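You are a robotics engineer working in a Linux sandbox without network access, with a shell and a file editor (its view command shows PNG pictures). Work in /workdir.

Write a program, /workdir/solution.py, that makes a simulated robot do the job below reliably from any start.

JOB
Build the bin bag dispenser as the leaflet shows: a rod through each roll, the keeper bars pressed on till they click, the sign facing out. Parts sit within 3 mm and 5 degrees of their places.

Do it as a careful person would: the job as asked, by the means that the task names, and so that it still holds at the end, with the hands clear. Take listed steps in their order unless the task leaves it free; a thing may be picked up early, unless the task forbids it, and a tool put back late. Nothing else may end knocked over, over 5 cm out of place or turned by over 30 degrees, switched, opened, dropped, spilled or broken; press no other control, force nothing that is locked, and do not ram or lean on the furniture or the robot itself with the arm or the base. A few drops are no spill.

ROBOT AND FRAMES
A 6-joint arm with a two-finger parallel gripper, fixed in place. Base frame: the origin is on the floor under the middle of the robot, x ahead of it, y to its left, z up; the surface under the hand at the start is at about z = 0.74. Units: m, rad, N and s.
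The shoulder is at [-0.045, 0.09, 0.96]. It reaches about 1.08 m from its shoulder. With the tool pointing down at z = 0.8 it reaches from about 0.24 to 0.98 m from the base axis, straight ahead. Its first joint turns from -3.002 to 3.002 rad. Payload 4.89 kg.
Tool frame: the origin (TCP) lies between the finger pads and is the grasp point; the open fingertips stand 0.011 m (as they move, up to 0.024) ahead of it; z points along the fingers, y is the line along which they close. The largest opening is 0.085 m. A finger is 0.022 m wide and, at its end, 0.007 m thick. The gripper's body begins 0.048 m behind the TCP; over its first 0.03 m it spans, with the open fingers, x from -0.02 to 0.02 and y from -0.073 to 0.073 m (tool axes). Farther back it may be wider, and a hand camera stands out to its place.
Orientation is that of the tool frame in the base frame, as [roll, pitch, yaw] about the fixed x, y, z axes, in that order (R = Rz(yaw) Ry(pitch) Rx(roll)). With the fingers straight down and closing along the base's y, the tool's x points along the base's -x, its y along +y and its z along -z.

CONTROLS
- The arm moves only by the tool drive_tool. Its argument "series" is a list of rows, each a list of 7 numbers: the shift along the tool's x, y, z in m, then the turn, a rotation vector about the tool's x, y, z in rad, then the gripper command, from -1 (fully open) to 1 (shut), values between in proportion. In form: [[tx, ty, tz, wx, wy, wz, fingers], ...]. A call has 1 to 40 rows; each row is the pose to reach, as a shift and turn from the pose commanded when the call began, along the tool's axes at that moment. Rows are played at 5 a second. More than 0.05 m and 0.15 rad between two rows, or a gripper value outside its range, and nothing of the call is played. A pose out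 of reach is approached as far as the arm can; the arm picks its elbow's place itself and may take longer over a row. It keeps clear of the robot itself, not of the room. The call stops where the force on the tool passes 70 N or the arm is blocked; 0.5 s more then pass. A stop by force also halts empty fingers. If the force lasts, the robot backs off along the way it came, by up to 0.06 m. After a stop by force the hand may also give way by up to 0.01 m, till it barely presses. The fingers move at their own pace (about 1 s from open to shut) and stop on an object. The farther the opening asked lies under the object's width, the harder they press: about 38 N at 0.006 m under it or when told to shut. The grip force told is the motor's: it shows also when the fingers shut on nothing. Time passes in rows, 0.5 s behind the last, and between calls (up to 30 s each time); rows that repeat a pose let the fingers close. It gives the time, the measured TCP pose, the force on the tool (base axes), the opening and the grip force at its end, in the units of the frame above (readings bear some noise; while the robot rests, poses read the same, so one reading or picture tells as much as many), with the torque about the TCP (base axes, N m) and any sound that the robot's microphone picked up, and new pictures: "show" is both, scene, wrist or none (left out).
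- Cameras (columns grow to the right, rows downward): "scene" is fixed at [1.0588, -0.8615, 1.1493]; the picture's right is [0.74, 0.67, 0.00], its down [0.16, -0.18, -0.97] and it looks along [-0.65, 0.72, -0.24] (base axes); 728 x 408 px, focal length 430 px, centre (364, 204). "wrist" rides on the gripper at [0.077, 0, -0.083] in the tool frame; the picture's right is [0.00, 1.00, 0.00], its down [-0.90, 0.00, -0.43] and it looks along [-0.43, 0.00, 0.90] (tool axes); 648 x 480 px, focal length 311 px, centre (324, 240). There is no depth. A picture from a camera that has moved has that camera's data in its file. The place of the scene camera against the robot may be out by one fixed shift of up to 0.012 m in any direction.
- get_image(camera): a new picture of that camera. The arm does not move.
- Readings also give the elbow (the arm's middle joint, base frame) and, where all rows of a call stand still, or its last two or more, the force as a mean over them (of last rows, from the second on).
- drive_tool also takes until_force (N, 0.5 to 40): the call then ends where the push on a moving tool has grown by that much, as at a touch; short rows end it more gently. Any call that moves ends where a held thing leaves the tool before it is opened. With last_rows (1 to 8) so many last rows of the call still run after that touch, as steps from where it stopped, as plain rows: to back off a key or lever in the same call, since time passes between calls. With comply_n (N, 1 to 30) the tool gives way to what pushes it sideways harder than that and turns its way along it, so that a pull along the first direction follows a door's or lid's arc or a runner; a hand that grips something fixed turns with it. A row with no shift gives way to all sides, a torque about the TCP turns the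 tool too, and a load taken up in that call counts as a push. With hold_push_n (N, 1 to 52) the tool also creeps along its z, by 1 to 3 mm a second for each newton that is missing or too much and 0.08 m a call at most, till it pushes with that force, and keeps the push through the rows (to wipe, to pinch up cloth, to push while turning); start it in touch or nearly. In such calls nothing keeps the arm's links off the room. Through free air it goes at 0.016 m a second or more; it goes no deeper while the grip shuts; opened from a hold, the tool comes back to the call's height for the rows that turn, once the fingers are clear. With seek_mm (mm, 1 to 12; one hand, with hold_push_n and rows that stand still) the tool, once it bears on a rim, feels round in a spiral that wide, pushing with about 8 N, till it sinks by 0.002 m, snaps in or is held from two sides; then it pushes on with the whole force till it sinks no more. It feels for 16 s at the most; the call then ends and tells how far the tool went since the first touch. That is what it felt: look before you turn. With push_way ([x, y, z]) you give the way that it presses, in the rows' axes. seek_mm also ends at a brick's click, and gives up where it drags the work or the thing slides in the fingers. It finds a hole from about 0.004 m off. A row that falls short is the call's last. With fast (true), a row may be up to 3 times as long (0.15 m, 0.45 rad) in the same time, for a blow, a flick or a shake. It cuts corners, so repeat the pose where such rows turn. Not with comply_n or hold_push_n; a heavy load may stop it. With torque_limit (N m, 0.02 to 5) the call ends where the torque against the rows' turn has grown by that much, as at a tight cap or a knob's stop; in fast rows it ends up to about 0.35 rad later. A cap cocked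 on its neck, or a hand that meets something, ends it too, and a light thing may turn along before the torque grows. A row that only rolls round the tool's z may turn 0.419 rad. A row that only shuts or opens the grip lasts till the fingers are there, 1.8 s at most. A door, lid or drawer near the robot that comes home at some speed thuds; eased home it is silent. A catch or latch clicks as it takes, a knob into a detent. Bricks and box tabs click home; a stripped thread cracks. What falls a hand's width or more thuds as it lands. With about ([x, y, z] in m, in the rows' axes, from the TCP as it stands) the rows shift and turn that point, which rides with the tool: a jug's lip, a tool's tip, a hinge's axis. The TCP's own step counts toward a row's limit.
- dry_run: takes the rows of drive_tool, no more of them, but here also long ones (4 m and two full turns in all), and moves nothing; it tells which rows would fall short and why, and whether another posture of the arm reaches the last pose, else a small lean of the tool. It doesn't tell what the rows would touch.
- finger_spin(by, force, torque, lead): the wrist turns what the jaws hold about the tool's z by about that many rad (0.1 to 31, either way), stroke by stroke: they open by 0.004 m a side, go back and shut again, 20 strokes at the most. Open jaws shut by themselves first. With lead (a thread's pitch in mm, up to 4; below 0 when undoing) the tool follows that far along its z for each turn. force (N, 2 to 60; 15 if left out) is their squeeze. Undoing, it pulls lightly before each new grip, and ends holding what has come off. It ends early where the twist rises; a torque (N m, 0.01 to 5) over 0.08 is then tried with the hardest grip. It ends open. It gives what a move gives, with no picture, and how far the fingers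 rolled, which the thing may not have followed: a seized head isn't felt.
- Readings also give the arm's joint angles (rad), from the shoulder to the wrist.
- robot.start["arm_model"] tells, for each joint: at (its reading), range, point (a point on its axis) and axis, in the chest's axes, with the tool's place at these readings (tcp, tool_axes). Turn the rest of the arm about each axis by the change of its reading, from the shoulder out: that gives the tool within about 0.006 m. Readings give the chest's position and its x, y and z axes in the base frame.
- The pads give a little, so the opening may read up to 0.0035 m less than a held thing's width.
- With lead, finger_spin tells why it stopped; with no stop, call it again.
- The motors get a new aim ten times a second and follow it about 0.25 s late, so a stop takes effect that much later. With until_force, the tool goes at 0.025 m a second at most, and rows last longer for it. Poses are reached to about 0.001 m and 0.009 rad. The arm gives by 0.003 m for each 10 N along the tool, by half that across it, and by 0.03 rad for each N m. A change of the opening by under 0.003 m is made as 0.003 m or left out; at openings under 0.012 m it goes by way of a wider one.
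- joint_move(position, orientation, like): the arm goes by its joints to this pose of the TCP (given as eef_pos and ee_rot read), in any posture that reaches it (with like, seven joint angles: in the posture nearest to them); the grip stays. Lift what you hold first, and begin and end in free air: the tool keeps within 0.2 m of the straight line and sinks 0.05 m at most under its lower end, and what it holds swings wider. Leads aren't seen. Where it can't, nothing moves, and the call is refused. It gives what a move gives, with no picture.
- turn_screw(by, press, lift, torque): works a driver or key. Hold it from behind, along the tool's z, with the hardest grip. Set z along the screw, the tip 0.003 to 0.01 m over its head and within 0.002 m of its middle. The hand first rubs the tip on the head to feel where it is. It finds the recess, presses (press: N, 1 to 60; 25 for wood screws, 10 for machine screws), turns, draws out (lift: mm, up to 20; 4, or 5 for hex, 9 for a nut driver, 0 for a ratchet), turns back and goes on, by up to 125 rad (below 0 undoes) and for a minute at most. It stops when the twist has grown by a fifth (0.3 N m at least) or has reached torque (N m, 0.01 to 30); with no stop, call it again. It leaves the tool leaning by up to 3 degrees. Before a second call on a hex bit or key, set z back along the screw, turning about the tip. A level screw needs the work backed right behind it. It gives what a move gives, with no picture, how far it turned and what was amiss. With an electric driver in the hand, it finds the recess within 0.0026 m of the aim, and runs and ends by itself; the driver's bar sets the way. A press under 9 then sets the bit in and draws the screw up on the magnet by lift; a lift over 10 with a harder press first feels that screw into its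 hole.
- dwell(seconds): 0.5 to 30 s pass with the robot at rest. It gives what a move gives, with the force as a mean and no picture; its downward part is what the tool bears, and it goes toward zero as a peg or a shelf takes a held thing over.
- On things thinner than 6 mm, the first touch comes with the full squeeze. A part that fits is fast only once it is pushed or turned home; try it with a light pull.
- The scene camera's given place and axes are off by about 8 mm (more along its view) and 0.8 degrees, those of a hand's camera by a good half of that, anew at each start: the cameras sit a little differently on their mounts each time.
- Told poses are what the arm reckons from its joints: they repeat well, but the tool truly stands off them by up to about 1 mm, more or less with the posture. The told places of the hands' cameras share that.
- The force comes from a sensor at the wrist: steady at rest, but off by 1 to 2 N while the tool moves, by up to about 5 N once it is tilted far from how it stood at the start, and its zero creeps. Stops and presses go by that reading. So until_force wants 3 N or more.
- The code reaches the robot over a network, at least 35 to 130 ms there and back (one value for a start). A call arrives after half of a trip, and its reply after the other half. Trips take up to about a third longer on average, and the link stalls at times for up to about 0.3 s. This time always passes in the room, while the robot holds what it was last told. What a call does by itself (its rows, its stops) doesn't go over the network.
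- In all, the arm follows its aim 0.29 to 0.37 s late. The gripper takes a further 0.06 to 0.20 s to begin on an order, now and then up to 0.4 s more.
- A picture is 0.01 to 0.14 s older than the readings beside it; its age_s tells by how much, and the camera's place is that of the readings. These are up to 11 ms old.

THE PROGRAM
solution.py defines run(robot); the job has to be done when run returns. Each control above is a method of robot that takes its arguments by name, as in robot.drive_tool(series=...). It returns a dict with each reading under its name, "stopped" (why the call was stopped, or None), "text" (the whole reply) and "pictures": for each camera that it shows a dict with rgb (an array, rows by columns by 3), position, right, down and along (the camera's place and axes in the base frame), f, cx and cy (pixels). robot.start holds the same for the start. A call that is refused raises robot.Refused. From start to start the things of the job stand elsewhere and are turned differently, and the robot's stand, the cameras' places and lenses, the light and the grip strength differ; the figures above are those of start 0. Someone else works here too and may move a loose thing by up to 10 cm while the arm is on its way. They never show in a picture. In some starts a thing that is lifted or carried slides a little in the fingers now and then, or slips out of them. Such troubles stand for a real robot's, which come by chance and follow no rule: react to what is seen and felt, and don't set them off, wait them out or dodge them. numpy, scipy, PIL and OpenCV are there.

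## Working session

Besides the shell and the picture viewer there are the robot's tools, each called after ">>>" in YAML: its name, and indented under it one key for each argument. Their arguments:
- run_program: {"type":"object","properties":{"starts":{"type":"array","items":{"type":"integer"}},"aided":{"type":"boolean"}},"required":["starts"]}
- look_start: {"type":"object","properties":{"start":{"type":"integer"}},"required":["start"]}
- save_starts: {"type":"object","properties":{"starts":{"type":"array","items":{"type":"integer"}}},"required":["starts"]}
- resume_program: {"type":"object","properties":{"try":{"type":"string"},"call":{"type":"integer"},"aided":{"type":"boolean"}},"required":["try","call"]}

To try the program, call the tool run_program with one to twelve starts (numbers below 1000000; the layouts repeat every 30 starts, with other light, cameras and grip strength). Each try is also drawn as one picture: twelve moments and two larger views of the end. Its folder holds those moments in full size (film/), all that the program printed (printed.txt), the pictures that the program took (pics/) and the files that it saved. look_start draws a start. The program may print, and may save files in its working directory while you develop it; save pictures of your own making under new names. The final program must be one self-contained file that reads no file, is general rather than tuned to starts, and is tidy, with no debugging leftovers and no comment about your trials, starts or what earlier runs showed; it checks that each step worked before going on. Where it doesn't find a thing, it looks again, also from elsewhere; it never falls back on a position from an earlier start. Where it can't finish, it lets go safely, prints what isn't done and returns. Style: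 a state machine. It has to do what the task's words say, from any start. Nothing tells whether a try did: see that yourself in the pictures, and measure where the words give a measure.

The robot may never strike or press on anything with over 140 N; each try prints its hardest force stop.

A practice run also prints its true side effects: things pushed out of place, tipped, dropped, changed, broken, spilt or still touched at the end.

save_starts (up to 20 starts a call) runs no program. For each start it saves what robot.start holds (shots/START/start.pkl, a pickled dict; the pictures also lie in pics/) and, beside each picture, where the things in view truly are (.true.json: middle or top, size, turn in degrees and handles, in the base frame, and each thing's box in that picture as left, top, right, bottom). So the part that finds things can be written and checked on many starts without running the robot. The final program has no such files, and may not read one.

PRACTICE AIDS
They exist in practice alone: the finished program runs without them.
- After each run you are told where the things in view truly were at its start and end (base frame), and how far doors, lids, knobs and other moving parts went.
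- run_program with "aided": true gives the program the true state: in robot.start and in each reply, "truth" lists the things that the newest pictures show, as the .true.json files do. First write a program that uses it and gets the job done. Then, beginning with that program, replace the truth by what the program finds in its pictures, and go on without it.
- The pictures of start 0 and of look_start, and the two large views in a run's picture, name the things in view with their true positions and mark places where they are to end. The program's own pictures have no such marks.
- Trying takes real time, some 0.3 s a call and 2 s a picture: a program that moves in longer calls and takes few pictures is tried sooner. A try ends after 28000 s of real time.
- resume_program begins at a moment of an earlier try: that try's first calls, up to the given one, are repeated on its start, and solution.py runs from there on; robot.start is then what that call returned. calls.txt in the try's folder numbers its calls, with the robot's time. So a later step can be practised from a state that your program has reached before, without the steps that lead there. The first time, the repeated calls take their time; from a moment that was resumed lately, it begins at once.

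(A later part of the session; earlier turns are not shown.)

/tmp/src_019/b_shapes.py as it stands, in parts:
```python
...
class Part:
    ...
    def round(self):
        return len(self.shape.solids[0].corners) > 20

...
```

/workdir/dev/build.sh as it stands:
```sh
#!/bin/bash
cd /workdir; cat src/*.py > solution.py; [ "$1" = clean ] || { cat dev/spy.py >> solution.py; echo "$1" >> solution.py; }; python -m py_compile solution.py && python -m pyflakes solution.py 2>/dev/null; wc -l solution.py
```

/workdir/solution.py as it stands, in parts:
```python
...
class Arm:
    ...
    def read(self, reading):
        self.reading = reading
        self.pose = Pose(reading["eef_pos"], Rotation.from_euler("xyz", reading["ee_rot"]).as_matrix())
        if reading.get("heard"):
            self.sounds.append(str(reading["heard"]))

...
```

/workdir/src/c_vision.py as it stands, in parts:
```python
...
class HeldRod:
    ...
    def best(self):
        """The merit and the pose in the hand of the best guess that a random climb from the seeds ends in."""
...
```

View /workdir/v/a.png

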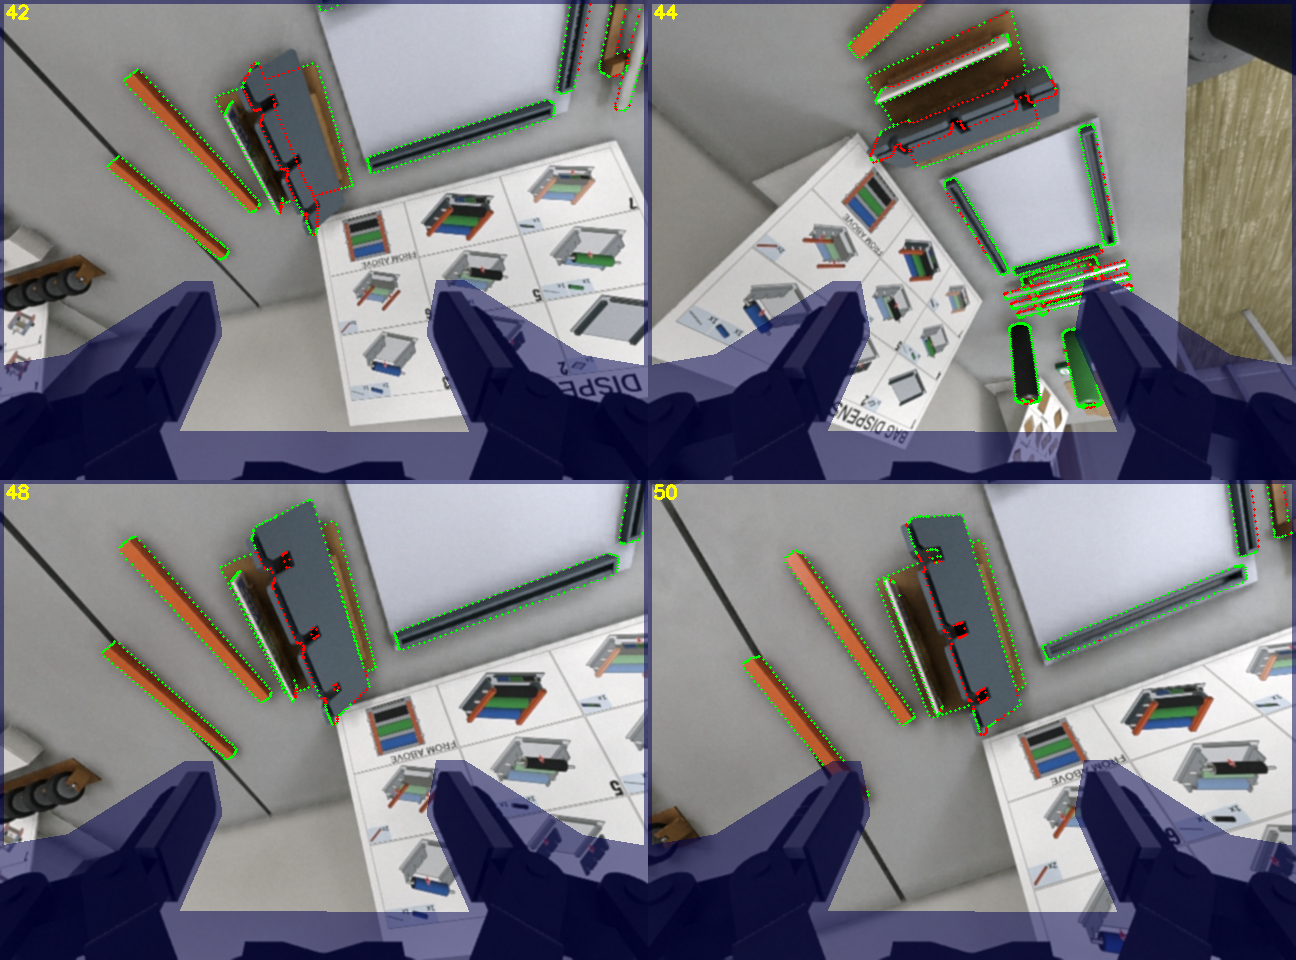

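```bash
cd /workdir; sed -n 562,775p src/h_job.py; sed -n 1,32p src/a_geom.py
```

```text
        rods = [rod for rod in bench.rods if rod.known and not rod.threaded]
        rods.sort(key=lambda rod: rod.carrier is not bench.astray)
        if not rods:
            raise Setback("there is no rod to be had")
        self.locate(bench.root(rods[0]))
        behind, lean = self.choose_hold(roll, roll.pose)[1] or (0.021, 0.44)

        def trouble(choice):
            rod, grip = choice
            return self.pilot.trouble([raised(grip.pose, height) for height in (0, 0.03, HOVER)], grip.opening, [rod])

        choices = [(2 * abs(tilt) + 250 * (0.01 - depth) + 6 * (depth < 0.004),
                    (rod, Grip(straddle(upright(rod.pose), -way * behind, depth, rod.width, way, lean, tilt), 0.022)))
                   for rod, way, depth, tilt in product(rods, BOTH_WAYS, (0.01, 0.008, 0.006, 0.004, 0.002),
                                                        (0, 0.12, -0.12, 0.35, -0.35, 0.6, -0.6))
                   if bench.root(rod) is bench.root(rods[0])]
        _, choice = cheapest(choices, trouble)
        first = [(cost, grip) for cost, (rod, grip) in choices if rod is rods[0]]
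        self.take(*choice or (rods[0], self.choose_grip(rods[0], first, lambda in_hand: 0)))

    def thread_rod(self):
        bench, arm, roll = self.bench, self.arm, self.first_open(self.bench.rolls)
        if not self.pilot.load:
            self.fetch_rod(roll)
        rod = self.pilot.load
        rod.local = self.towards_hand(turned_round(rod.local, -rod.local.R[0, 1]))
        self.locate(roll)
        _, mouth = self.choose_stroke(roll.pose, rod.local, [roll, rod])
        if mouth is None:
            raise Setback("there is no room to thread the rod")

        def inside(depth):
            return mouth @ Pose((0, depth - ROD_HALF, 0)) @ rod.local.inv()

        self.pilot.travel(inside(-0.02))
        for depth in (-0.014, -0.008):
            arm.move(inside(depth))
            view = self.look()
            self.measure_load(view)
        if evidence([view], bench.scene, roll).colour < 0.4:
            raise Setback(f"the {roll.name} is not in front of the rod")
        arm.move(inside(-0.005))
        rod.berths[1:] = [(roll, roll.pose.inv() @ upright(Pose(roll.centre, mouth.R)) @ Pose((0, 0, -ROLL_SAG)))]
        for depth in (0.025, 0.06):
            if not arm.feel(inside(depth), 6) or self.pushed_along(roll, (depth - 0.004) * mouth.R[:, 1]):
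                arm.move(inside(-0.02), 0.01)
                raise Setback("the rod missed the bore")
        depth = self.stroke_length(rod.local)
        goal = inside(depth)
        arm.feel(goal, 8)
        rod.put_on(roll, upright(mouth).moved(arm.aim.p - goal.p) @ Pose((0, depth - ROD_HALF, -ROLL_SAG)))
        rod.tumbled = False
        arm.grip(0.022)
        self.withdraw()
        return self.next_state()

    def pushed_along(self, roll, shift):
        """Tells whether a new view shows the roll shifted by so much, rather than where it was."""
        pushed = self.pilot.look().favour(roll, self.bench.scene, roll.pose.moved(shift)) > 0.7
        roll.pose = roll.pose.moved(pushed * shift)
        return pushed

    def centre_rod(self):
        """Pushes the rod to the middle of its roll; from both ends if it is not known how far it sticks out."""
        roll = self.first_open(self.bench.rolls)
        rod = self.rod_in(roll)
        first, pushed = math.copysign(1, rod.local.p[1]), None
        self.locate(roll)
        for side in (first, -first)[:1 + rod.tumbled]:
            if self.push_rod(rod, upright(turned_round(roll.pose, side)) @ Pose((0, 0, -ROLL_SAG))):
                pushed = rod.pose
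                self.locate(roll)
                rod.pose = pushed
            elif side * rod.local.p[1] > 0.012:
                raise Setback("there is no room to push the rod")
        rod.tumbled = False
        return self.next_state() if pushed else State.HANG

    def push_rod(self, rod, centred):
        """Pushes a rod, with the edge of the shut fingers, till its end towards +y is no farther out than at this pose.

        Tells whether there was room for that.
        """
        arm, pilot = self.arm, self.pilot

        def touching(offset, way, tilt):
            return straddle(centred, ROD_HALF + FINGER_HALF + offset, 0.012, 0, way, 0, tilt)

        def trouble(stroke):
            start = touching(*stroke)
            return pilot.trouble([start, raised(start, 0.04), touching(0, *stroke[1:])], 0, [rod])

        out = max((centred.inv() @ rod.centre)[1], 0)
        margins = (0.06, 0.04, 0.025, 0.012) if rod.tumbled else (0.025, 0.012) if out > 0.005 else (0.012, 0.007)
        _, stroke = cheapest([(2 * abs(tilt) + (way < 0) - 100 * margin, (out + margin, way, tilt))
                              for margin, way, tilt in product(margins, BOTH_WAYS, (0, 0.3, -0.3, 0.6, -0.6))], trouble)
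        if stroke is None:
            return False
        pilot.travel(self.above(touching(*stroke), 0.04), 0.0)
        if not arm.feel(touching(*stroke), 4):
            rod.pose, rod.tumbled = centred @ Pose((0, stroke[0], 0)), True
            raise Setback("the rod sticks out farther than was thought")
        free = arm.feel(touching(0, *stroke[1:]), 8)
        rod.pose = centred @ Pose((0, (centred.inv() @ arm.pose.p)[1] - ROD_HALF - FINGER_HALF, 0))
        arm.move(arm.aim.moved(0.008 * centred.R[:, 1]), rest=0)
        self.withdraw()
        if not free:
            raise Setback("the rod does not slide")
        return True

    def hung(self, roll):
        """The pose of a roll that hangs in its place."""
        notch = NOTCH_PITCH * (1 - self.bench.rolls.index(roll))
        return self.bench.base.pose @ flat(0, notch, ROD_Z - ROLL_SAG, math.pi / 2)

    def hang_roll(self):
        bench, arm, roll = self.bench, self.arm, self.first_open(self.bench.rolls)
        rod = self.rod_in(roll)

        def places():
            return [(0, turned_round(self.hung(roll), way)) for way in BOTH_WAYS]

        if not self.pilot.load:
            self.locate(roll)
            self.fetch_roll(roll, places, (0.062, 0.058), 0.009)
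        roll.local, rod.pose = self.towards_hand(roll.local), rod.pose
        clear = PLATE_H - NOTCH_FLOOR + 2 * ROLL_SAG
        goal = self.bring(bench.base, places, 0.058, (clear + 0.1, clear + 0.04))
        arm.move(raised(goal, clear + 0.005))
        if not arm.feel(raised(goal, ROLL_SAG + 0.001), 5):
            raise Setback("the rod does not go into its notches")
        if arm.feel(raised(goal, -0.008), 4, 0.002):
            bench.lose(rod)
            raise Setback(f"there is no rod in the {roll.name}")
        place = goal @ roll.local
        self.let_go(bench.base, 0.058, place)
        rod.pose = place @ Pose((0, 0, ROLL_SAG))
        self.done.discard(rod)
        return self.next_state()

    def trim_roll(self):
        """Evens the ends of a hung rod, and slides its roll along it if that is not in the middle then."""
        bench, roll = self.bench, self.first_open(self.bench.rolls)
        rod = self.rod_in(roll)
        if rod not in self.done:
            self.locate(bench.base)
            for side in BOTH_WAYS:
                self.push_rod(rod, turned_round(self.hung(roll), side) @ Pose((0, 0, ROLL_SAG)))
            self.done.add(rod)
        facing = bench.base.pose.yaw + math.pi / 2
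        self.locate(roll, facing if abs(wrap(facing - heading_of(roll.centre))) < 2 else facing + math.pi)
        if abs(roll.local.p[0]) < 0.0014:
            self.done.add(roll)
        else:
            shift = -roll.local.p[0] * bench.base.pose.R[:, 0]
            self.grasp(roll, self.choose_grip(roll, self.roll_grips(roll, 0.06, 0.006), lambda in_hand: 0))
            lifted = raised(self.arm.aim, ROLL_SAG)
            self.arm.follow([lifted, lifted.moved(shift), lifted.moved(shift), self.arm.aim.moved(shift)])
            self.arm.grip(0.058)
            self.withdraw()
            roll.pose = roll.pose.moved(shift)
        rod.pose = self.hung(roll) @ Pose((0, 0, ROLL_SAG))
        return self.next_state()

    # ------------------------------------------------------------ checking, recovering and ending

    def inspect(self):
        bench = self.bench
        views = [self.locate(bench.base, bench.base.pose.yaw + swing) for swing in (math.pi / 2, 0)]
        for part in self.done - set(bench.rods):
            if evidence(views, bench.scene, part, slack=3.0).sides < 0.4:
                self.done.discard(part)
        return State.END

    def recover(self):
        """Draws the hand back, and sets down a part that it cannot go on with."""
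        bench, arm, load = self.bench, self.arm, self.pilot.load
        if load and not self.holds(load):
            self.pilot.track()
            bench.lose(load)
        if not self.pilot.load and arm.asked == 0:
            arm.grip(min(arm.opening + 0.01, Arm.FULL_OPENING))
        if arm.pose.p[2] < TABLE_Z + 0.18:
            self.withdraw()
        if self.pilot.load and (load is self.kept or not bench.confirm_held(self.pilot.look(), load)):
            self.put_back()
        self.kept = self.pilot.load
        return self.next_state()

    def seek_lost(self):
        thing = self.to_seek()
        self.seek(thing, 0.5 * self.searches[thing])
        self.searches[thing] = self.searches[thing] + 1 if thing.lost else 0
        return self.next_state()

    def finish(self):
        """Leaves the hand empty, open and high up, and says what is not done."""
        bench, pilot = self.bench, self.pilot
        try:
            if pilot.load and self.holds(pilot.load):
                self.put_back()
            pilot.travel(pilot.kinematics.drawn_in(self.arm.aim.at_height(TABLE_Z + 0.35)), Arm.FULL_OPENING)
        except Setback as setback:
            print(f"The hand is not clear: {setback}.")
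        wanted = [*bench.plates, *bench.rolls, *bench.keepers, bench.sign]
        missing = [part.name for part in wanted if part not in self.done]
        print("Not done: " + ", ".join(missing) + "." if missing else "The dispenser is built.")


def run(robot):
    Job(robot).run()
"""Builds the bin bag dispenser: side plates, three rolls on their rods, keeper bars and the sign.

The parts are found by fitting models of them to the hand camera's pictures. A state machine (`Job`) does the
leaflet's steps in their order, checks each by sight, touch or sound, and looks again for whatever has moved or fallen.
"""

import math
from collections import Counter, namedtuple
from enum import Enum
from functools import cached_property, lru_cache
from itertools import islice, product
from operator import itemgetter

import cv2
import numpy as np
from scipy.ndimage import distance_transform_edt
from scipy.spatial.transform import Rotation

UP = np.array([0.0, 0.0, 1.0])
EYE = np.eye(3)
BOTH_WAYS = (1, -1)


# ---------------------------------------------------------------- geometry

def vec(*values):
    return np.array(values, float)


def unit(v):
    return np.asarray(v, float) / np.linalg.norm(v, axis=-1, keepdims=True)
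```

```bash
cd /workdir; awk 'length>120{print FILENAME": "FNR}' src/*.py; dev/build.sh clean; rm -rf /tmp/src_050; cp -r src /tmp/src_050; python -c "import ast;ast.parse(open('solution.py').read())"; wc -l solution.py; grep -n "open(\|pickle\|truth\|spy" solution.py
```

```text
2817 solution.py
2817 solution.py
2113:        if self.first_open(bench.plates):
2115:        if roll := self.first_open(bench.rolls):
2124:        if self.first_open(bench.keepers):
2134:    def first_open(self, parts):
2313:        base, plate = self.bench.base, self.first_open(self.bench.plates)
2321:        keeper, plate = self.first_open(self.bench.keepers), self.bare_plate()
2420:        keeper, opening = self.first_open(self.bench.keepers), KEEPER_H + 0.004
2476:        part = self.first_open(bench.flats)
2546:        bench, arm, roll = self.bench, self.arm, self.first_open(self.bench.rolls)
2628:        bench, arm, roll = self.bench, self.arm, self.first_open(self.bench.rolls)
2671:        roll = self.first_open(self.bench.rolls)
2723:        bench, arm, roll = self.bench, self.arm, self.first_open(self.bench.rolls)
2749:        bench, roll = self.bench, self.first_open(self.bench.rolls)
```

>>> run_program:
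  starts: [300,301,302,303,304,305,306,307]

```text
start 300: the program ran to its end; ended at 903 s after 433 calls; force stops 0; side effects: none; picture: runs/050_start300/film.png
truly, at the start (base frame, m): dispenser base middle [0.403, 0.422, 0.752], turned 129.0 degrees; side plate middle [0.505, 0.29, 0.779], turned -49.0 degrees; side plate middle [0.534, 0.256, 0.779], turned -49.0 degrees; rod middle [0.188, 0.595, 0.76], turned -29.0 degrees; black bag roll middle [0.171, 0.773, 0.822], turned -11.0 degrees; rod middle [0.222, 0.575, 0.76], turned -29.0 degrees; green bag roll middle [0.318, 0.759, 0.822], turned 0.0 degrees; rod middle [0.257, 0.556, 0.76], turned -29.0 degrees; blue bag roll middle [0.079, 0.623, 0.822], turned 114.0 degrees; colour sign middle [0.564, 0.222, 0.764], turned -139.0 degrees; keeper bar middle [0.603, 0.188, 0.748], turned -44.0 degrees; keeper bar middle [0.804, 0.287, 0.748], turned -56.0 degrees; slide clicker middle [-0.018, 0.76, 0.749], turned -49.0 degrees
truly, at the end (base frame, m): dispenser base middle [0.403, 0.422, 0.752], turned 129.0 degrees; side plate middle [0.335, 0.489, 0.781], turned -51.0 degrees; side plate middle [0.454, 0.341, 0.781], turned -51.0 degrees; rod middle [0.395, 0.415, 0.796], turned -141.0 degrees; black bag roll middle [0.45, 0.46, 0.792], turned -141.0 degrees; rod middle [0.339, 0.369, 0.796], turned -141.0 degrees; green bag roll middle [0.394, 0.415, 0.792], turned 39.0 degrees; rod middle [0.451, 0.46, 0.796], turned -141.0 degrees; blue bag roll middle [0.339, 0.371, 0.792], turned 39.0 degrees; colour sign middle [0.492, 0.493, 0.766], turned 129.0 degrees; keeper bar middle [0.454, 0.341, 0.815], turned -51.0 degrees; keeper bar middle [0.335, 0.489, 0.815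], turned 129.0 degrees; rod rest middle [0.223, 0.575, 0.751], turned 61.0 degrees; dispenser leaflet middle [0.668, 0.59, 0.873], turned -46.0 degrees; plate rack middle [0.535, 0.255, 0.75], turned -49.0 degrees
Setback while trying to stand a side plate in its channel: the part has slipped out of the fingers.
The dispenser is built.

start 301: the program ran to its end; ended at 1171 s after 529 calls; force stops 0; side effects: none; picture: runs/050_start301/film.png
truly, at the start (base frame, m): dispenser base middle [0.573, 0.537, 0.752], turned -49.0 degrees; side plate middle [0.68, 0.407, 0.779], turned -37.0 degrees; side plate middle [0.716, 0.38, 0.779], turned -37.0 degrees; rod middle [0.314, 0.68, 0.76], turned -44.0 degrees; black bag roll middle [0.314, 0.803, 0.822], turned 112.0 degrees; rod middle [0.342, 0.652, 0.76], turned -44.0 degrees; green bag roll middle [0.468, 0.777, 0.822], turned 82.0 degrees; rod middle [0.371, 0.624, 0.76], turned -44.0 degrees; blue bag roll middle [0.211, 0.688, 0.822], turned -38.0 degrees; colour sign middle [0.753, 0.353, 0.764], turned -127.0 degrees; keeper bar middle [0.774, 0.286, 0.748], turned -45.0 degrees; keeper bar middle [0.811, 0.233, 0.748], turned -29.0 degrees; rod rest middle [0.343, 0.651, 0.751], turned 46.0 degrees; slide clicker middle [0.124, 0.831, 0.749], turned -49.0 degrees; travel mouse middle [0.039, 0.88, 0.754], turned -40.0 degrees; notepad middle [0.219, 0.919, 0.75], turned -35.0 degrees
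truly, at the end (base frame, m): dispenser base middle [0.573, 0.537, 0.752], turned -49.0 degrees; side plate middle [0.644, 0.473, 0.781], turned -49.0 degrees; side plate middle [0.518, 0.615, 0.781], turned -49.0 degrees; rod middle [0.527, 0.496, 0.796], turned 41.0 degrees; black bag roll middle [0.527, 0.497, 0.792], turned -139.0 degrees; rod middle [0.634, 0.592, 0.796], turned 42.0 degrees; green bag roll middle [0.581, 0.544, 0.792], turned -139.0 degrees; rod middle [0.58, 0.544, 0.796], turned 41.0 degrees; blue bag roll middle [0.634, 0.591, 0.792], turned 41.0 degrees; colour sign middle [0.487, 0.462, 0.766], turned -49.0 degrees; keeper bar middle [0.518, 0.615, 0.815], turned 131.0 degrees; keeper bar middle [0.644, 0.473, 0.815], turned -49.0 degrees; plate rack middle [0.716, 0.381, 0.75], turned -37.0 degrees; dispenser leaflet middle [0.734, 0.732, 0.873], turned -46.0 degrees
Setback while trying to hang the roll in its notches: the part has slipped out of the fingers.
Setback while trying to lay a roll in the rack: the green roll sits askew in the fingers.
Setback while trying to press a keeper bar on: the part has slipped out of the fingers.
The dispenser is built.

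start 302: the program ran to its end; ended at 1038 s after 529 calls; force stops 0; side effects: none; picture: runs/050_start302/film.png
truly, at the start (base frame, m): dispenser base middle [0.449, 0.497, 0.752], turned -36.0 degrees; side plate middle [0.571, 0.354, 0.779], turned -42.0 degrees; side plate middle [0.605, 0.324, 0.779], turned -42.0 degrees; rod middle [0.287, 0.69, 0.76], turned -47.0 degrees; black bag roll middle [0.162, 0.746, 0.822], turned 136.0 degrees; rod middle [0.315, 0.661, 0.76], turned -47.0 degrees; green bag roll middle [0.269, 0.915, 0.822], turned 10.0 degrees; rod middle [0.342, 0.631, 0.76], turned -47.0 degrees; blue bag roll middle [0.067, 0.7, 0.822], turned 100.0 degrees; colour sign middle [0.639, 0.294, 0.764], turned -132.0 degrees; keeper bar middle [0.671, 0.235, 0.748], turned 140.0 degrees; keeper bar middle [0.714, 0.178, 0.748], turned 128.0 degrees; plate rack middle [0.605, 0.324, 0.75], turned -42.0 degrees
truly, at the end (base frame, m): dispenser base middle [0.45, 0.498, 0.752], turned -36.0 degrees; side plate middle [0.533, 0.451, 0.781], turned -36.0 degrees; side plate middle [0.379, 0.562, 0.781], turned -36.0 degrees; rod middle [0.455, 0.506, 0.796], turned -126.0 degrees; black bag roll middle [0.414, 0.449, 0.792], turned -126.0 degrees; rod middle [0.497, 0.565, 0.796], turned -126.0 degrees; green bag roll middle [0.456, 0.506, 0.792], turned -126.0 degrees; rod middle [0.414, 0.448, 0.796], turned -126.0 degrees; blue bag roll middle [0.498, 0.564, 0.792], turned -126.0 degrees; colour sign middle [0.383, 0.406, 0.766], turned -36.0 degrees; keeper bar middle [0.379, 0.562, 0.815], turned -36.0 degrees; keeper bar middle [0.533, 0.451, 0.815], turned 144.0 degrees; plate rack middle [0.604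, 0.324, 0.75], turned -42.0 degrees; dispenser leaflet middle [0.628, 0.749, 0.873], turned -49.0 degrees; rod rest middle [0.315, 0.66, 0.751], turned 43.0 degrees
Setback while trying to thread a rod into the roll: the part has slipped out of the fingers.
Setback while trying to thread a rod into the roll: the rod missed the bore.
The dispenser is built.

start 303: the program ran to its end; ended at 997 s after 463 calls; force stops 0; side effects: none; picture: runs/050_start303/film.png
truly, at the start (base frame, m): dispenser base middle [0.456, 0.56, 0.752], turned -56.0 degrees; side plate middle [0.575, 0.433, 0.779], turned -44.0 degrees; side plate middle [0.608, 0.402, 0.779], turned -44.0 degrees; rod middle [0.264, 0.745, 0.76], turned -42.0 degrees; black bag roll middle [0.145, 0.755, 0.822], turned 38.0 degrees; rod middle [0.293, 0.718, 0.76], turned -42.0 degrees; green bag roll middle [0.245, 0.902, 0.822], turned -72.0 degrees; rod middle [0.323, 0.692, 0.76], turned -42.0 degrees; blue bag roll middle [0.104, 0.836, 0.822], turned 149.0 degrees; colour sign middle [0.64, 0.371, 0.764], turned -134.0 degrees; keeper bar middle [0.706, 0.328, 0.748], turned -42.0 degrees; keeper bar middle [0.721, 0.28, 0.748], turned 138.0 degrees; plate rack middle [0.608, 0.402, 0.75], turned -44.0 degrees
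truly, at the end (base frame, m): dispenser base middle [0.456, 0.56, 0.752], turned -56.0 degrees; side plate middle [0.518, 0.487, 0.781], turned -56.0 degrees; side plate middle [0.413, 0.645, 0.781], turned -56.0 degrees; rod middle [0.405, 0.526, 0.796], turned -146.0 degrees; black bag roll middle [0.406, 0.526, 0.792], turned 34.0 degrees; rod middle [0.525, 0.606, 0.796], turned 34.0 degrees; green bag roll middle [0.465, 0.567, 0.792], turned 34.0 degrees; rod middle [0.464, 0.566, 0.796], turned 34.0 degrees; blue bag roll middle [0.524, 0.606, 0.792], turned 34.0 degrees; colour sign middle [0.361, 0.497, 0.766], turned -56.0 degrees; keeper bar middle [0.518, 0.487, 0.815], turned 124.0 degrees; keeper bar middle [0.413, 0.645, 0.815], turned -56.0 degrees; plate rack middle [0.607, 0.403, 0.75], turned -44.0 degrees; dispenser leaflet middle [0.661, 0.741, 0.873], turned -46.0 degrees; rod rest middle [0.295, 0.718, 0.751], turned 48.0 degrees
Setback while trying to lay a roll in the rack: the green roll sits askew in the fingers.
Setback while trying to stand the sign in its slot: the part has slipped out of the fingers.
The dispenser is built.

start 304: the program ran to its end; ended at 1023 s after 486 calls; force stops 0; side effects: none; picture: runs/050_start304/film.png
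truly, at the start (base frame, m): dispenser base middle [0.448, 0.47, 0.752], turned -44.0 degrees; side plate middle [0.546, 0.358, 0.779], turned -45.0 degrees; side plate middle [0.578, 0.326, 0.779], turned -45.0 degrees; rod middle [0.236, 0.661, 0.76], turned -42.0 degrees; black bag roll middle [0.102, 0.695, 0.822], turned -103.0 degrees; rod middle [0.266, 0.634, 0.76], turned -42.0 degrees; green bag roll middle [0.317, 0.871, 0.822], turned -31.0 degrees; rod middle [0.296, 0.608, 0.76], turned -42.0 degrees; blue bag roll middle [0.21, 0.751, 0.822], turned -64.0 degrees; colour sign middle [0.61, 0.295, 0.764], turned -135.0 degrees; keeper bar middle [0.702, 0.289, 0.748], turned -31.0 degrees; keeper bar middle [0.709, 0.152, 0.748], turned 151.0 degrees; rod rest middle [0.267, 0.634, 0.751], turned 48.0 degrees; plate rack middle [0.578, 0.326, 0.75], turned -45.0 degrees
truly, at the end (base frame, m): dispenser base middle [0.448, 0.47, 0.752], turned -44.0 degrees; side plate middle [0.523, 0.411, 0.781], turned -44.0 degrees; side plate middle [0.387, 0.544, 0.781], turned -44.0 degrees; rod middle [0.455, 0.477, 0.796], turned -134.0 degrees; black bag roll middle [0.404, 0.426, 0.792], turned 46.0 degrees; rod middle [0.505, 0.528, 0.796], turned -134.0 degrees; green bag roll middle [0.455, 0.478, 0.792], turned -134.0 degrees; rod middle [0.406, 0.426, 0.796], turned -134.0 degrees; blue bag roll middle [0.504, 0.529, 0.792], turned 46.0 degrees; colour sign middle [0.369, 0.388, 0.766], turned -44.0 degrees; keeper bar middle [0.387, 0.544, 0.815], turned -44.0 degrees; keeper bar middle [0.523, 0.411, 0.815], turned -44.0 degrees; dispenser leaflet middle [0.606, 0.648, 0.873], turned -45.0 degrees; plate rack middle [0.577, 0.328, 0.75],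 turned -45.0 degrees
Setback while trying to stand a side plate in its channel: the part has slipped out of the fingers.
Setback while trying to stand a fallen part on its end: there is no room to take the side plate.
The dispenser is built.

start 305: the program ran to its end; ended at 993 s after 470 calls; force stops 0; side effects: none; picture: runs/050_start305/film.png
truly, at the start (base frame, m): dispenser base middle [0.564, 0.43, 0.752], turned -43.0 degrees; side plate middle [0.668, 0.322, 0.779], turned -45.0 degrees; side plate middle [0.7, 0.29, 0.779], turned -45.0 degrees; rod middle [0.368, 0.63, 0.76], turned -33.0 degrees; black bag roll middle [0.254, 0.512, 0.822], turned -140.0 degrees; rod middle [0.402, 0.609, 0.76], turned -33.0 degrees; green bag roll middle [0.496, 0.802, 0.822], turned 87.0 degrees; rod middle [0.436, 0.587, 0.76], turned -33.0 degrees; blue bag roll middle [0.257, 0.698, 0.822], turned -73.0 degrees; colour sign middle [0.732, 0.258, 0.764], turned -135.0 degrees; keeper bar middle [0.781, 0.208, 0.748], turned -48.0 degrees; keeper bar middle [0.841, 0.124, 0.748], turned -75.0 degrees; rod rest middle [0.403, 0.608, 0.751], turned 57.0 degrees; slide clicker middle [0.124, 0.76, 0.749], turned -49.0 degrees; notepad middle [0.219, 0.849, 0.75], turned -35.0 degrees
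truly, at the end (base frame, m): dispenser base middle [0.564, 0.43, 0.752], turned -43.0 degrees; side plate middle [0.64, 0.372, 0.781], turned -43.0 degrees; side plate middle [0.502, 0.503, 0.781], turned 137.0 degrees; rod middle [0.522, 0.386, 0.796], turned 47.0 degrees; black bag roll middle [0.523, 0.387, 0.792], turned -133.0 degrees; rod middle [0.621, 0.491, 0.796], turned 47.0 degrees; green bag roll middle [0.573, 0.438, 0.792], turned -133.0 degrees; rod middle [0.571, 0.438, 0.796], turned 47.0 degrees; blue bag roll middle [0.621, 0.491, 0.792], turned 47.0 degrees; colour sign middle [0.485, 0.348, 0.766], turned -43.0 degrees; keeper bar middle [0.502, 0.503, 0.815], turned 137.0 degrees; keeper bar middle [0.64, 0.372, 0.815], turned 137.0 degrees; plate rack middle [0.7, 0.29, 0.75], turned -45.0 degrees; dispenser leaflet middle [0.744, 0.627, 0.873], turned -50.0 degrees
Setback while trying to stand a side plate in its channel: the part has slipped out of the fingers.
The dispenser is built.

start 306: the program ran to its end; ended at 887 s after 453 calls; force stops 0; side effects: none; picture: runs/050_start306/film.png
truly, at the start (base frame, m): dispenser base middle [0.391, 0.363, 0.752], turned -42.0 degrees; side plate middle [0.523, 0.262, 0.779], turned -50.0 degrees; side plate middle [0.552, 0.228, 0.779], turned -50.0 degrees; rod middle [0.193, 0.516, 0.76], turned -31.0 degrees; black bag roll middle [0.091, 0.629, 0.822], turned 103.0 degrees; rod middle [0.227, 0.495, 0.76], turned -31.0 degrees; green bag roll middle [0.19, 0.693, 0.822], turned 135.0 degrees; rod middle [0.262, 0.474, 0.76], turned -31.0 degrees; blue bag roll middle [0.039, 0.532, 0.822], turned 130.0 degrees; colour sign middle [0.581, 0.193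, 0.764], turned -140.0 degrees; keeper bar middle [0.699, 0.179, 0.748], turned -41.0 degrees; keeper bar middle [0.717, 0.07, 0.748], turned -58.0 degrees; dispenser leaflet middle [0.489, 0.619, 0.873], turned -45.0 degrees; rod rest middle [0.229, 0.495, 0.751], turned 59.0 degrees; plate rack middle [0.552, 0.228, 0.75], turned -50.0 degrees
truly, at the end (base frame, m): dispenser base middle [0.391, 0.363, 0.752], turned -42.0 degrees; side plate middle [0.469, 0.307, 0.781], turned -42.0 degrees; side plate middle [0.328, 0.434, 0.781], turned -42.0 degrees; rod middle [0.398, 0.372, 0.796], turned -132.0 degrees; black bag roll middle [0.351, 0.319, 0.792], turned -132.0 degrees; rod middle [0.447, 0.424, 0.796], turned -132.0 degrees; green bag roll middle [0.398, 0.37, 0.792], turned -132.0 degrees; rod middle [0.351, 0.318, 0.796], turned -132.0 degrees; blue bag roll middle [0.447, 0.423, 0.792], turned -133.0 degrees; colour sign middle [0.314, 0.279, 0.766], turned -43.0 degrees; keeper bar middle [0.328, 0.434, 0.815], turned 137.0 degrees; keeper bar middle [0.469, 0.307, 0.815], turned -43.0 degrees; plate rack middle [0.552, 0.227, 0.75], turned -50.0 degrees; dispenser leaflet middle [0.489, 0.619, 0.873], turned -45.0 degrees; rod rest middle [0.229, 0.494, 0.751], turned 59.0 degrees
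The dispenser is built.

start 307: the program ran to its end; ended at 940 s after 445 calls; force stops 0; side effects: none; picture: runs/050_start307/film.png
truly, at the start (base frame, m): dispenser base middle [0.382, 0.447, 0.752], turned 138.0 degrees; side plate middle [0.522, 0.36, 0.779], turned -42.0 degrees; side plate middle [0.556, 0.33, 0.779], turned -42.0 degrees; rod middle [0.225, 0.653, 0.76], turned -50.0 degrees; black bag roll middle [0.325, 0.819, 0.822], turned -144.0 degrees; rod middle [0.251, 0.622, 0.76], turned -50.0 degrees; green bag roll middle [0.115, 0.776, 0.822], turned 66.0 degrees; rod middle [0.276, 0.591, 0.76], turned -50.0 degrees; blue bag roll middle [0.049, 0.659, 0.822], turned 164.0 degrees; colour sign middle [0.589, 0.3, 0.764], turned -132.0 degrees; keeper bar middle [0.614, 0.173, 0.748], turned -40.0 degrees; keeper bar middle [0.703, 0.134, 0.748], turned -21.0 degrees; plate rack middle [0.556, 0.33, 0.75], turned -42.0 degrees
truly, at the end (base frame, m): dispenser base middle [0.382, 0.447, 0.752], turned 138.0 degrees; side plate middle [0.305, 0.504, 0.781], turned -42.0 degrees; side plate middle [0.446, 0.376, 0.781], turned -42.0 degrees; rod middle [0.423, 0.494, 0.796], turned -132.0 degrees; black bag roll middle [0.423, 0.493, 0.792], turned 48.0 degrees; rod middle [0.328, 0.385, 0.796], turned 48.0 degrees; green bag roll middle [0.376, 0.44, 0.792], turned -132.0 degrees; rod middle [0.374, 0.441, 0.796], turned -132.0 degrees; blue bag roll middle [0.327, 0.385, 0.792], turned 48.0 degrees; colour sign middle [0.459, 0.531, 0.766], turned 138.0 degrees; keeper bar middle [0.305, 0.504, 0.815], turned 138.0 degrees; keeper bar middle [0.446, 0.376, 0.815], turned -42.0 degrees; rod rest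 middle [0.251, 0.621, 0.751], turned 40.0 degrees; dispenser leaflet middle [0.627, 0.611, 0.873], turned -42.0 degrees; plate rack middle [0.554, 0.332, 0.75], turned -42.0 degrees
Setback while trying to stand the sign in its slot: the part has slipped out of the fingers.
The dispenser is built.
```

```bash
cd /workdir; ls runs/050_start301; ls runs/050_start301/film | head -20; tail -5 runs/050_start301/calls.txt | cut -c1-200; grep -l "truly" -r runs/050_start301 --include=*.txt --include=*.json | head
```

```text
calls.txt
film
film.png
pics
printed.txt
solution.py
00_0s.png
01_41s.png
02_99s.png
03_144s.png
04_212s.png
05_302s.png
06_378s.png
07_522s.png
08_727s.png
09_945s.png
10_1050s.png
11_1171s.png
525 1163.4 s drive_tool
526 1163.6 s get_image
527 1167.9 s drive_tool
528 1168.0 s get_image
529 1170.7 s drive_tool
```

View /workdir/runs/050_start301/film.png

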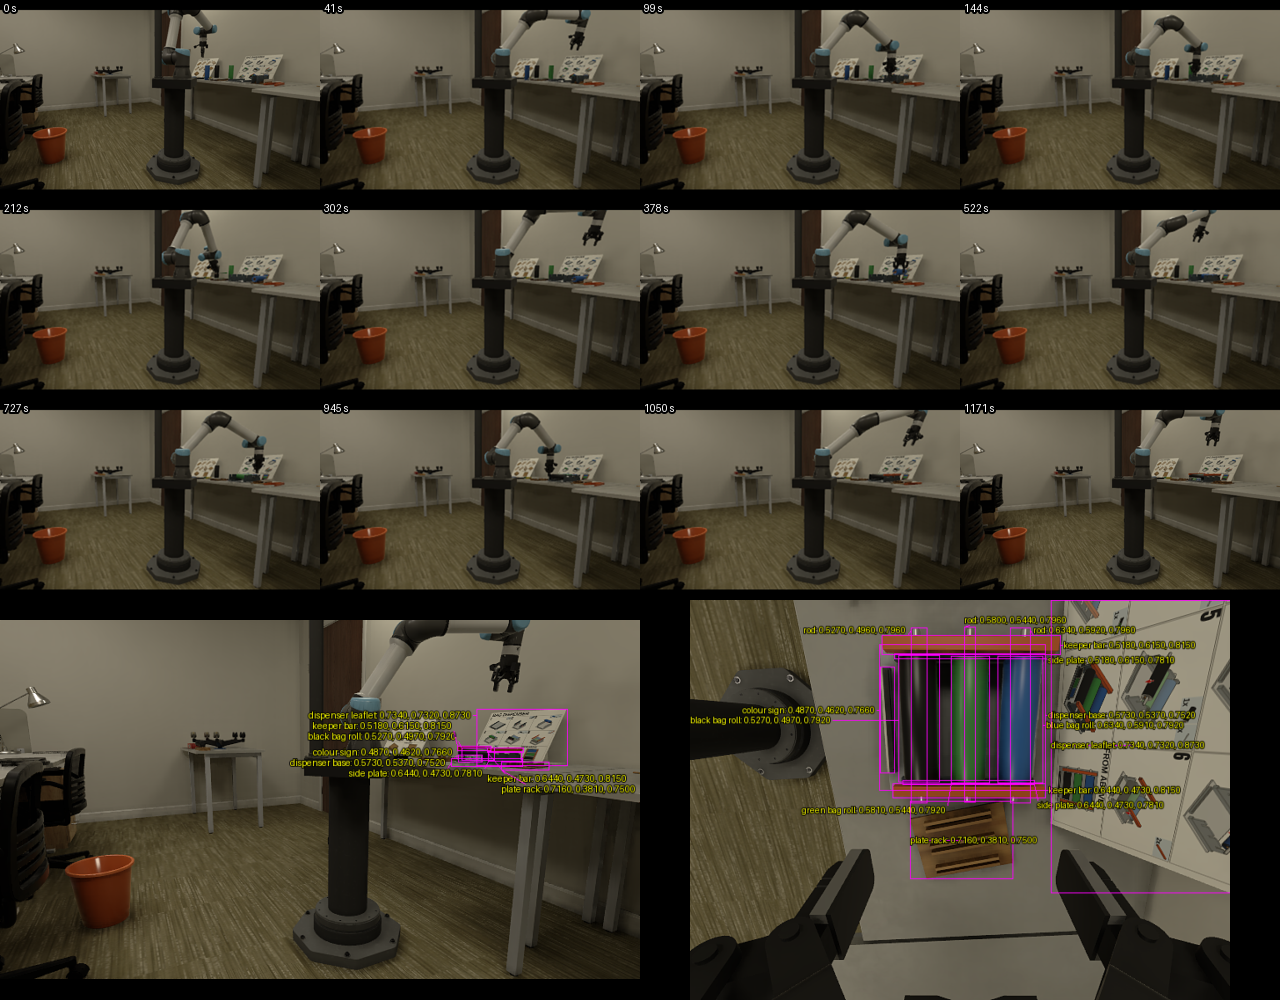

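```bash
cd /workdir; cat > dev/chk.py <<'EOF'
"""lines: start base_x base_y base_yaw | plate plate rod black rod green rod blue sign keeper keeper (x y in mm)"""
import sys,numpy as np
P=[(-95,0),(95,0)]; R=[(0,-72),(0,0),(0,72)]
want=[('plate',P),('plate',P),('rod',R),('black',R[:1]),('rod',R),('green',R[1:2]),('rod',R),('blue',R[2:]),('sign',[(0,-124)]),('keeper',P),('keeper',P)]
for line in sys.stdin:
    v=[float(a) for a in line.replace('|',' ').split()]
    if not v: continue
    b=np.array(v[1:3]); q=np.reshape(v[4:],(-1,2)); best=None
    for yaw in np.radians(v[3]+np.linspace(-.5,.5,11)):
        M=np.array([[np.cos(yaw),np.sin(yaw)],[-np.sin(yaw),np.cos(yaw)]])
        e=[min(np.linalg.norm(M@(p-b)-(0,10)-w) for w in ws) for p,(n,ws) in zip(q,want)]
        s=sum(x*x for x,(n,_) in zip(e,want) if n in('plate','sign','keeper'))
        if best is None or s<best[0]: best=s,e
    e=best[1]; print(int(v[0]),'worst %.1f mm (%s)'%(max(e),want[int(np.argmax(e))][0]),np.round(e,1).tolist())
EOF
python dev/chk.py <<'EOF'
300 403 422 129 | 335 489 454 341 395 415 450 460 339 369 394 415 451 460 339 371 492 493 454 341 335 489
301 573 537 -49 | 644 473 518 615 527 496 527 497 634 592 581 544 580 544 634 591 487 462 518 615 644 473
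302 450 498 -36 | 533 451 379 562 455 506 414 449 497 565 456 506 414 448 498 564 383 406 379 562 533 451
303 456 560 -56 | 518 487 413 645 405 526 406 526 525 606 465 567 464 566 524 606 361 497 518 487 413 645
304 448 470 -44 | 523 411 387 544 455 477 404 426 505 528 455 478 406 426 504 529 369 388 387 544 523 411
305 564 430 -43 | 640 372 502 503 522 386 523 387 621 491 573 438 571 438 621 491 485 348 502 503 640 372
306 391 363 -42 | 469 307 328 434 398 372 351 319 447 424 398 370 351 318 447 423 314 279 328 434 469 307
307 382 447 138 | 305 504 446 376 423 494 423 493 328 385 376 440 374 441 327 385 459 531 305 504 446 376
EOF
cat dev/fp.py | head -40
```

```text
300 worst 1.7 mm (rod) [1.2, 0.8, 0.8, 1.6, 1.7, 1.4, 0.9, 0.3, 0.3, 0.8, 1.2]
301 worst 1.2 mm (black) [0.8, 0.5, 0.4, 1.2, 0.8, 0.6, 0.6, 0.5, 0.8, 0.5, 0.8]
302 worst 1.3 mm (black) [0.6, 0.2, 0.9, 1.3, 1.2, 0.2, 0.4, 0.4, 0.4, 0.2, 0.6]
303 worst 1.7 mm (black) [1.2, 1.3, 0.7, 1.7, 0.9, 1.6, 0.6, 0.7, 0.1, 1.2, 1.3]
304 worst 1.3 mm (rod) [0.1, 0.6, 0.2, 0.9, 0.8, 0.8, 1.3, 1.2, 0.5, 0.6, 0.1]
305 worst 2.6 mm (black) [0.2, 0.4, 1.2, 2.6, 1.6, 2.2, 0.8, 1.6, 0.9, 0.4, 0.2]
306 worst 2.5 mm (black) [1.0, 0.7, 1.6, 2.5, 1.0, 0.5, 1.9, 1.2, 0.6, 0.7, 1.0]
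307 worst 1.9 mm (rod) [0.5, 0.6, 1.4, 0.7, 1.8, 0.8, 1.9, 1.4, 0.4, 0.5, 0.6]
"""offline: a Job rebuilt from the pictures of a clean run"""
import json
exec(open('dev/rp.py').read())
class PicRun:
    def __init__(s,r):
        s.dir=rundir(r); s.ns=sorted(int(f.split('/')[-1][:3]) for f in glob.glob(s.dir+'/pics/*_wrist.png'))
    def pic(s,n):
        p=json.load(open(f'{s.dir}/pics/{n:03d}_wrist.json')); p['rgb']=cv2.imread(f'{s.dir}/pics/{n:03d}_wrist.png')[...,::-1].copy(); return p
    def job(s):
        R0=Run('35_133'); st=dec(R0.rec[0][2]); mount=Pose(st['eef_pos'],Rotation.from_euler('xyz',st['ee_rot']).as_matrix()).inv()@told_pose(st['pictures']['wrist'])
        tool=told_pose(s.pic(0))@mount.inv()
        st.update(eef_pos=tool.p.tolist(),ee_rot=Rotation.from_matrix(tool.R).as_euler('xyz').tolist(),pictures={'wrist':s.pic(0)})
        f=Fake(R0.rec); f.start=st; j=Job(f); todo=s.ns[1:]
        j.shots_from=lambda poses:[(s.pic(todo.pop(0)),0.0848) for _ in poses]
        j.survey(); del j.shots_from; return j
    def view(s,n,j,opening=0.0848): return View(s.pic(n),opening,j.pilot.camera)
def cached(r):
    P=PicRun(r); path=P.dir+'/survey.pkl'
    if not glob.glob(path):
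        j=P.job(); pickle.dump((dump_state(j),j.arm.robot.start),open(path,'wb'))
    st,start=pickle.load(open(path,'rb')); f=Fake(Run('35_133').rec); f.start=start; j=Job(f); load_state(j,st); return P,j
```

```bash
cd /workdir; cat > /tmp/t50.txt <<'EOF'
300 403 422 129 | 335 489 454 341 395 415 450 460 339 369 394 415 451 460 339 371 492 493 454 341 335 489
301 573 537 -49 | 644 473 518 615 527 496 527 497 634 592 581 544 580 544 634 591 487 462 518 615 644 473
302 450 498 -36 | 533 451 379 562 455 506 414 449 497 565 456 506 414 448 498 564 383 406 379 562 533 451
303 456 560 -56 | 518 487 413 645 405 526 406 526 525 606 465 567 464 566 524 606 361 497 518 487 413 645
304 448 470 -44 | 523 411 387 544 455 477 404 426 505 528 455 478 406 426 504 529 369 388 387 544 523 411
305 564 430 -43 | 640 372 502 503 522 386 523 387 621 491 573 438 571 438 621 491 485 348 502 503 640 372
306 391 363 -42 | 469 307 328 434 398 372 351 319 447 424 398 370 351 318 447 423 314 279 328 434 469 307
307 382 447 138 | 305 504 446 376 423 494 423 493 328 385 376 440 374 441 327 385 459 531 305 504 446 376
EOF
cat > dev/chk2.py <<'EOF'
import sys,numpy as np
for line in sys.stdin:
    v=[float(a) for a in line.replace('|',' ').split()]
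    if not v: continue
    b=np.array(v[1:3]); q=np.reshape(v[4:],(-1,2))
    y0=np.radians(v[3]); d=q[0]-q[1]; d*=np.sign(d@(np.cos(y0),np.sin(y0))); yaw=np.clip((np.arctan2(d[1],d[0])-y0+np.pi)%(2*np.pi)-np.pi,-.0087,.0087)*0.6+y0
    M=np.array([[np.cos(yaw),np.sin(yaw)],[-np.sin(yaw),np.cos(yaw)]]); L=(q-b)@M.T-(0,10)
    f=lambda p:'(%4.1f %4.1f)'%(p[0],p[1]-72*round(p[1]/72))
    rods=sorted(L[[2,4,6]],key=lambda p:p[1])
    print(int(v[0]),'plates y %4.1f %4.1f'%tuple(L[:2,1]),'rods',*map(f,rods),'rolls',*map(f,L[[3,5,7]]),'sign (%4.1f %4.1f)'%(L[8,0],L[8,1]+124))
EOF
python dev/chk2.py < /tmp/t50.txt; grep -h VERDICT runs/0{33,34,35,46,49}_*/log.txt | python -c "
import sys,re,numpy as np
R=[];D=[]
for l in sys.stdin:
    for n,a,b in re.findall(r'(\w+) ([\d.]+)\((-?[\d.]+)\)',l):
        if float(a)<5: (D if n=='rod' else R).append((n,float(a),float(b)))
for nm,A in(('rolls',R),('rods',D)):
    a=np.array([x[1:] for x in A]); print(nm,len(a),'total pct',np.percentile(a[:,0],[50,90,97,100]),'along',np.percentile(abs(a[:,1]),[50,90,97,100]),'rest',np.percentile(np.sqrt(np.maximum(a[:,0]**2-a[:,1]**2,0)),[50,90,97,100]).round(1))
"
```

```text
300 plates y  0.9  1.1 rods (-0.5  0.8) (-0.4  0.6) (-1.1  1.1) rolls ( 0.1  1.6) ( 0.2  1.4) ( 0.5 -0.2) sign (-0.6  0.2)
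301 plates y  1.1  0.2 rods ( 0.4  0.4) (-0.6 -0.1) (-1.1  0.1) rolls (-0.3  1.0) ( 0.0  0.6) (-0.3 -0.5) sign (-0.4 -0.1)
302 plates y  0.5  0.3 rods ( 0.1  0.4) (-0.6 -0.6) (-1.2 -0.2) rolls (-0.5  1.2) ( 0.2 -0.0) ( 0.2 -0.4) sign (-0.4  0.2)
303 plates y  1.0  1.5 rods (-0.1  0.7) (-0.5 -0.0) ( 0.1  0.9) rolls ( 0.5  1.5) (-0.8  1.4) (-0.4  0.1) sign (-0.4  0.0)
304 plates y  0.0  0.5 rods ( 0.6  1.2) ( 0.1 -0.1) ( 0.4 -0.7) rolls (-0.9 -0.2) (-0.6  0.6) (-1.0 -0.7) sign ( 0.6  0.1)
305 plates y -0.1  0.6 rods (-0.4  1.2) (-0.4  0.6) (-0.4  1.5) rolls (-0.3  2.6) ( 1.1  2.0) (-0.4  1.5) sign (-1.3  0.1)
306 plates y  0.6  0.6 rods ( 0.4  1.8) (-0.8  1.4) ( 0.8  0.8) rolls (-0.3  2.5) ( 0.5 -0.1) ( 1.5  0.1) sign (-1.0  0.1)
307 plates y -0.6 -0.3 rods ( 1.1 -0.4) ( 1.9 -0.2) (-1.6  0.2) rolls ( 0.5  0.4) (-0.2 -0.8) (-0.8  0.9) sign (-0.7  0.1)
rolls 61 total pct [1.2  1.9  2.22 2.7 ] along [0.7 1.4 1.6 2.1] rest [0.7 1.6 2.  2.7]
rods 59 total pct [1.  2.  2.2 2.2] along [0.7 1.4 2.1 2.1] rest [0.6 1.3 1.6 1.6]
```

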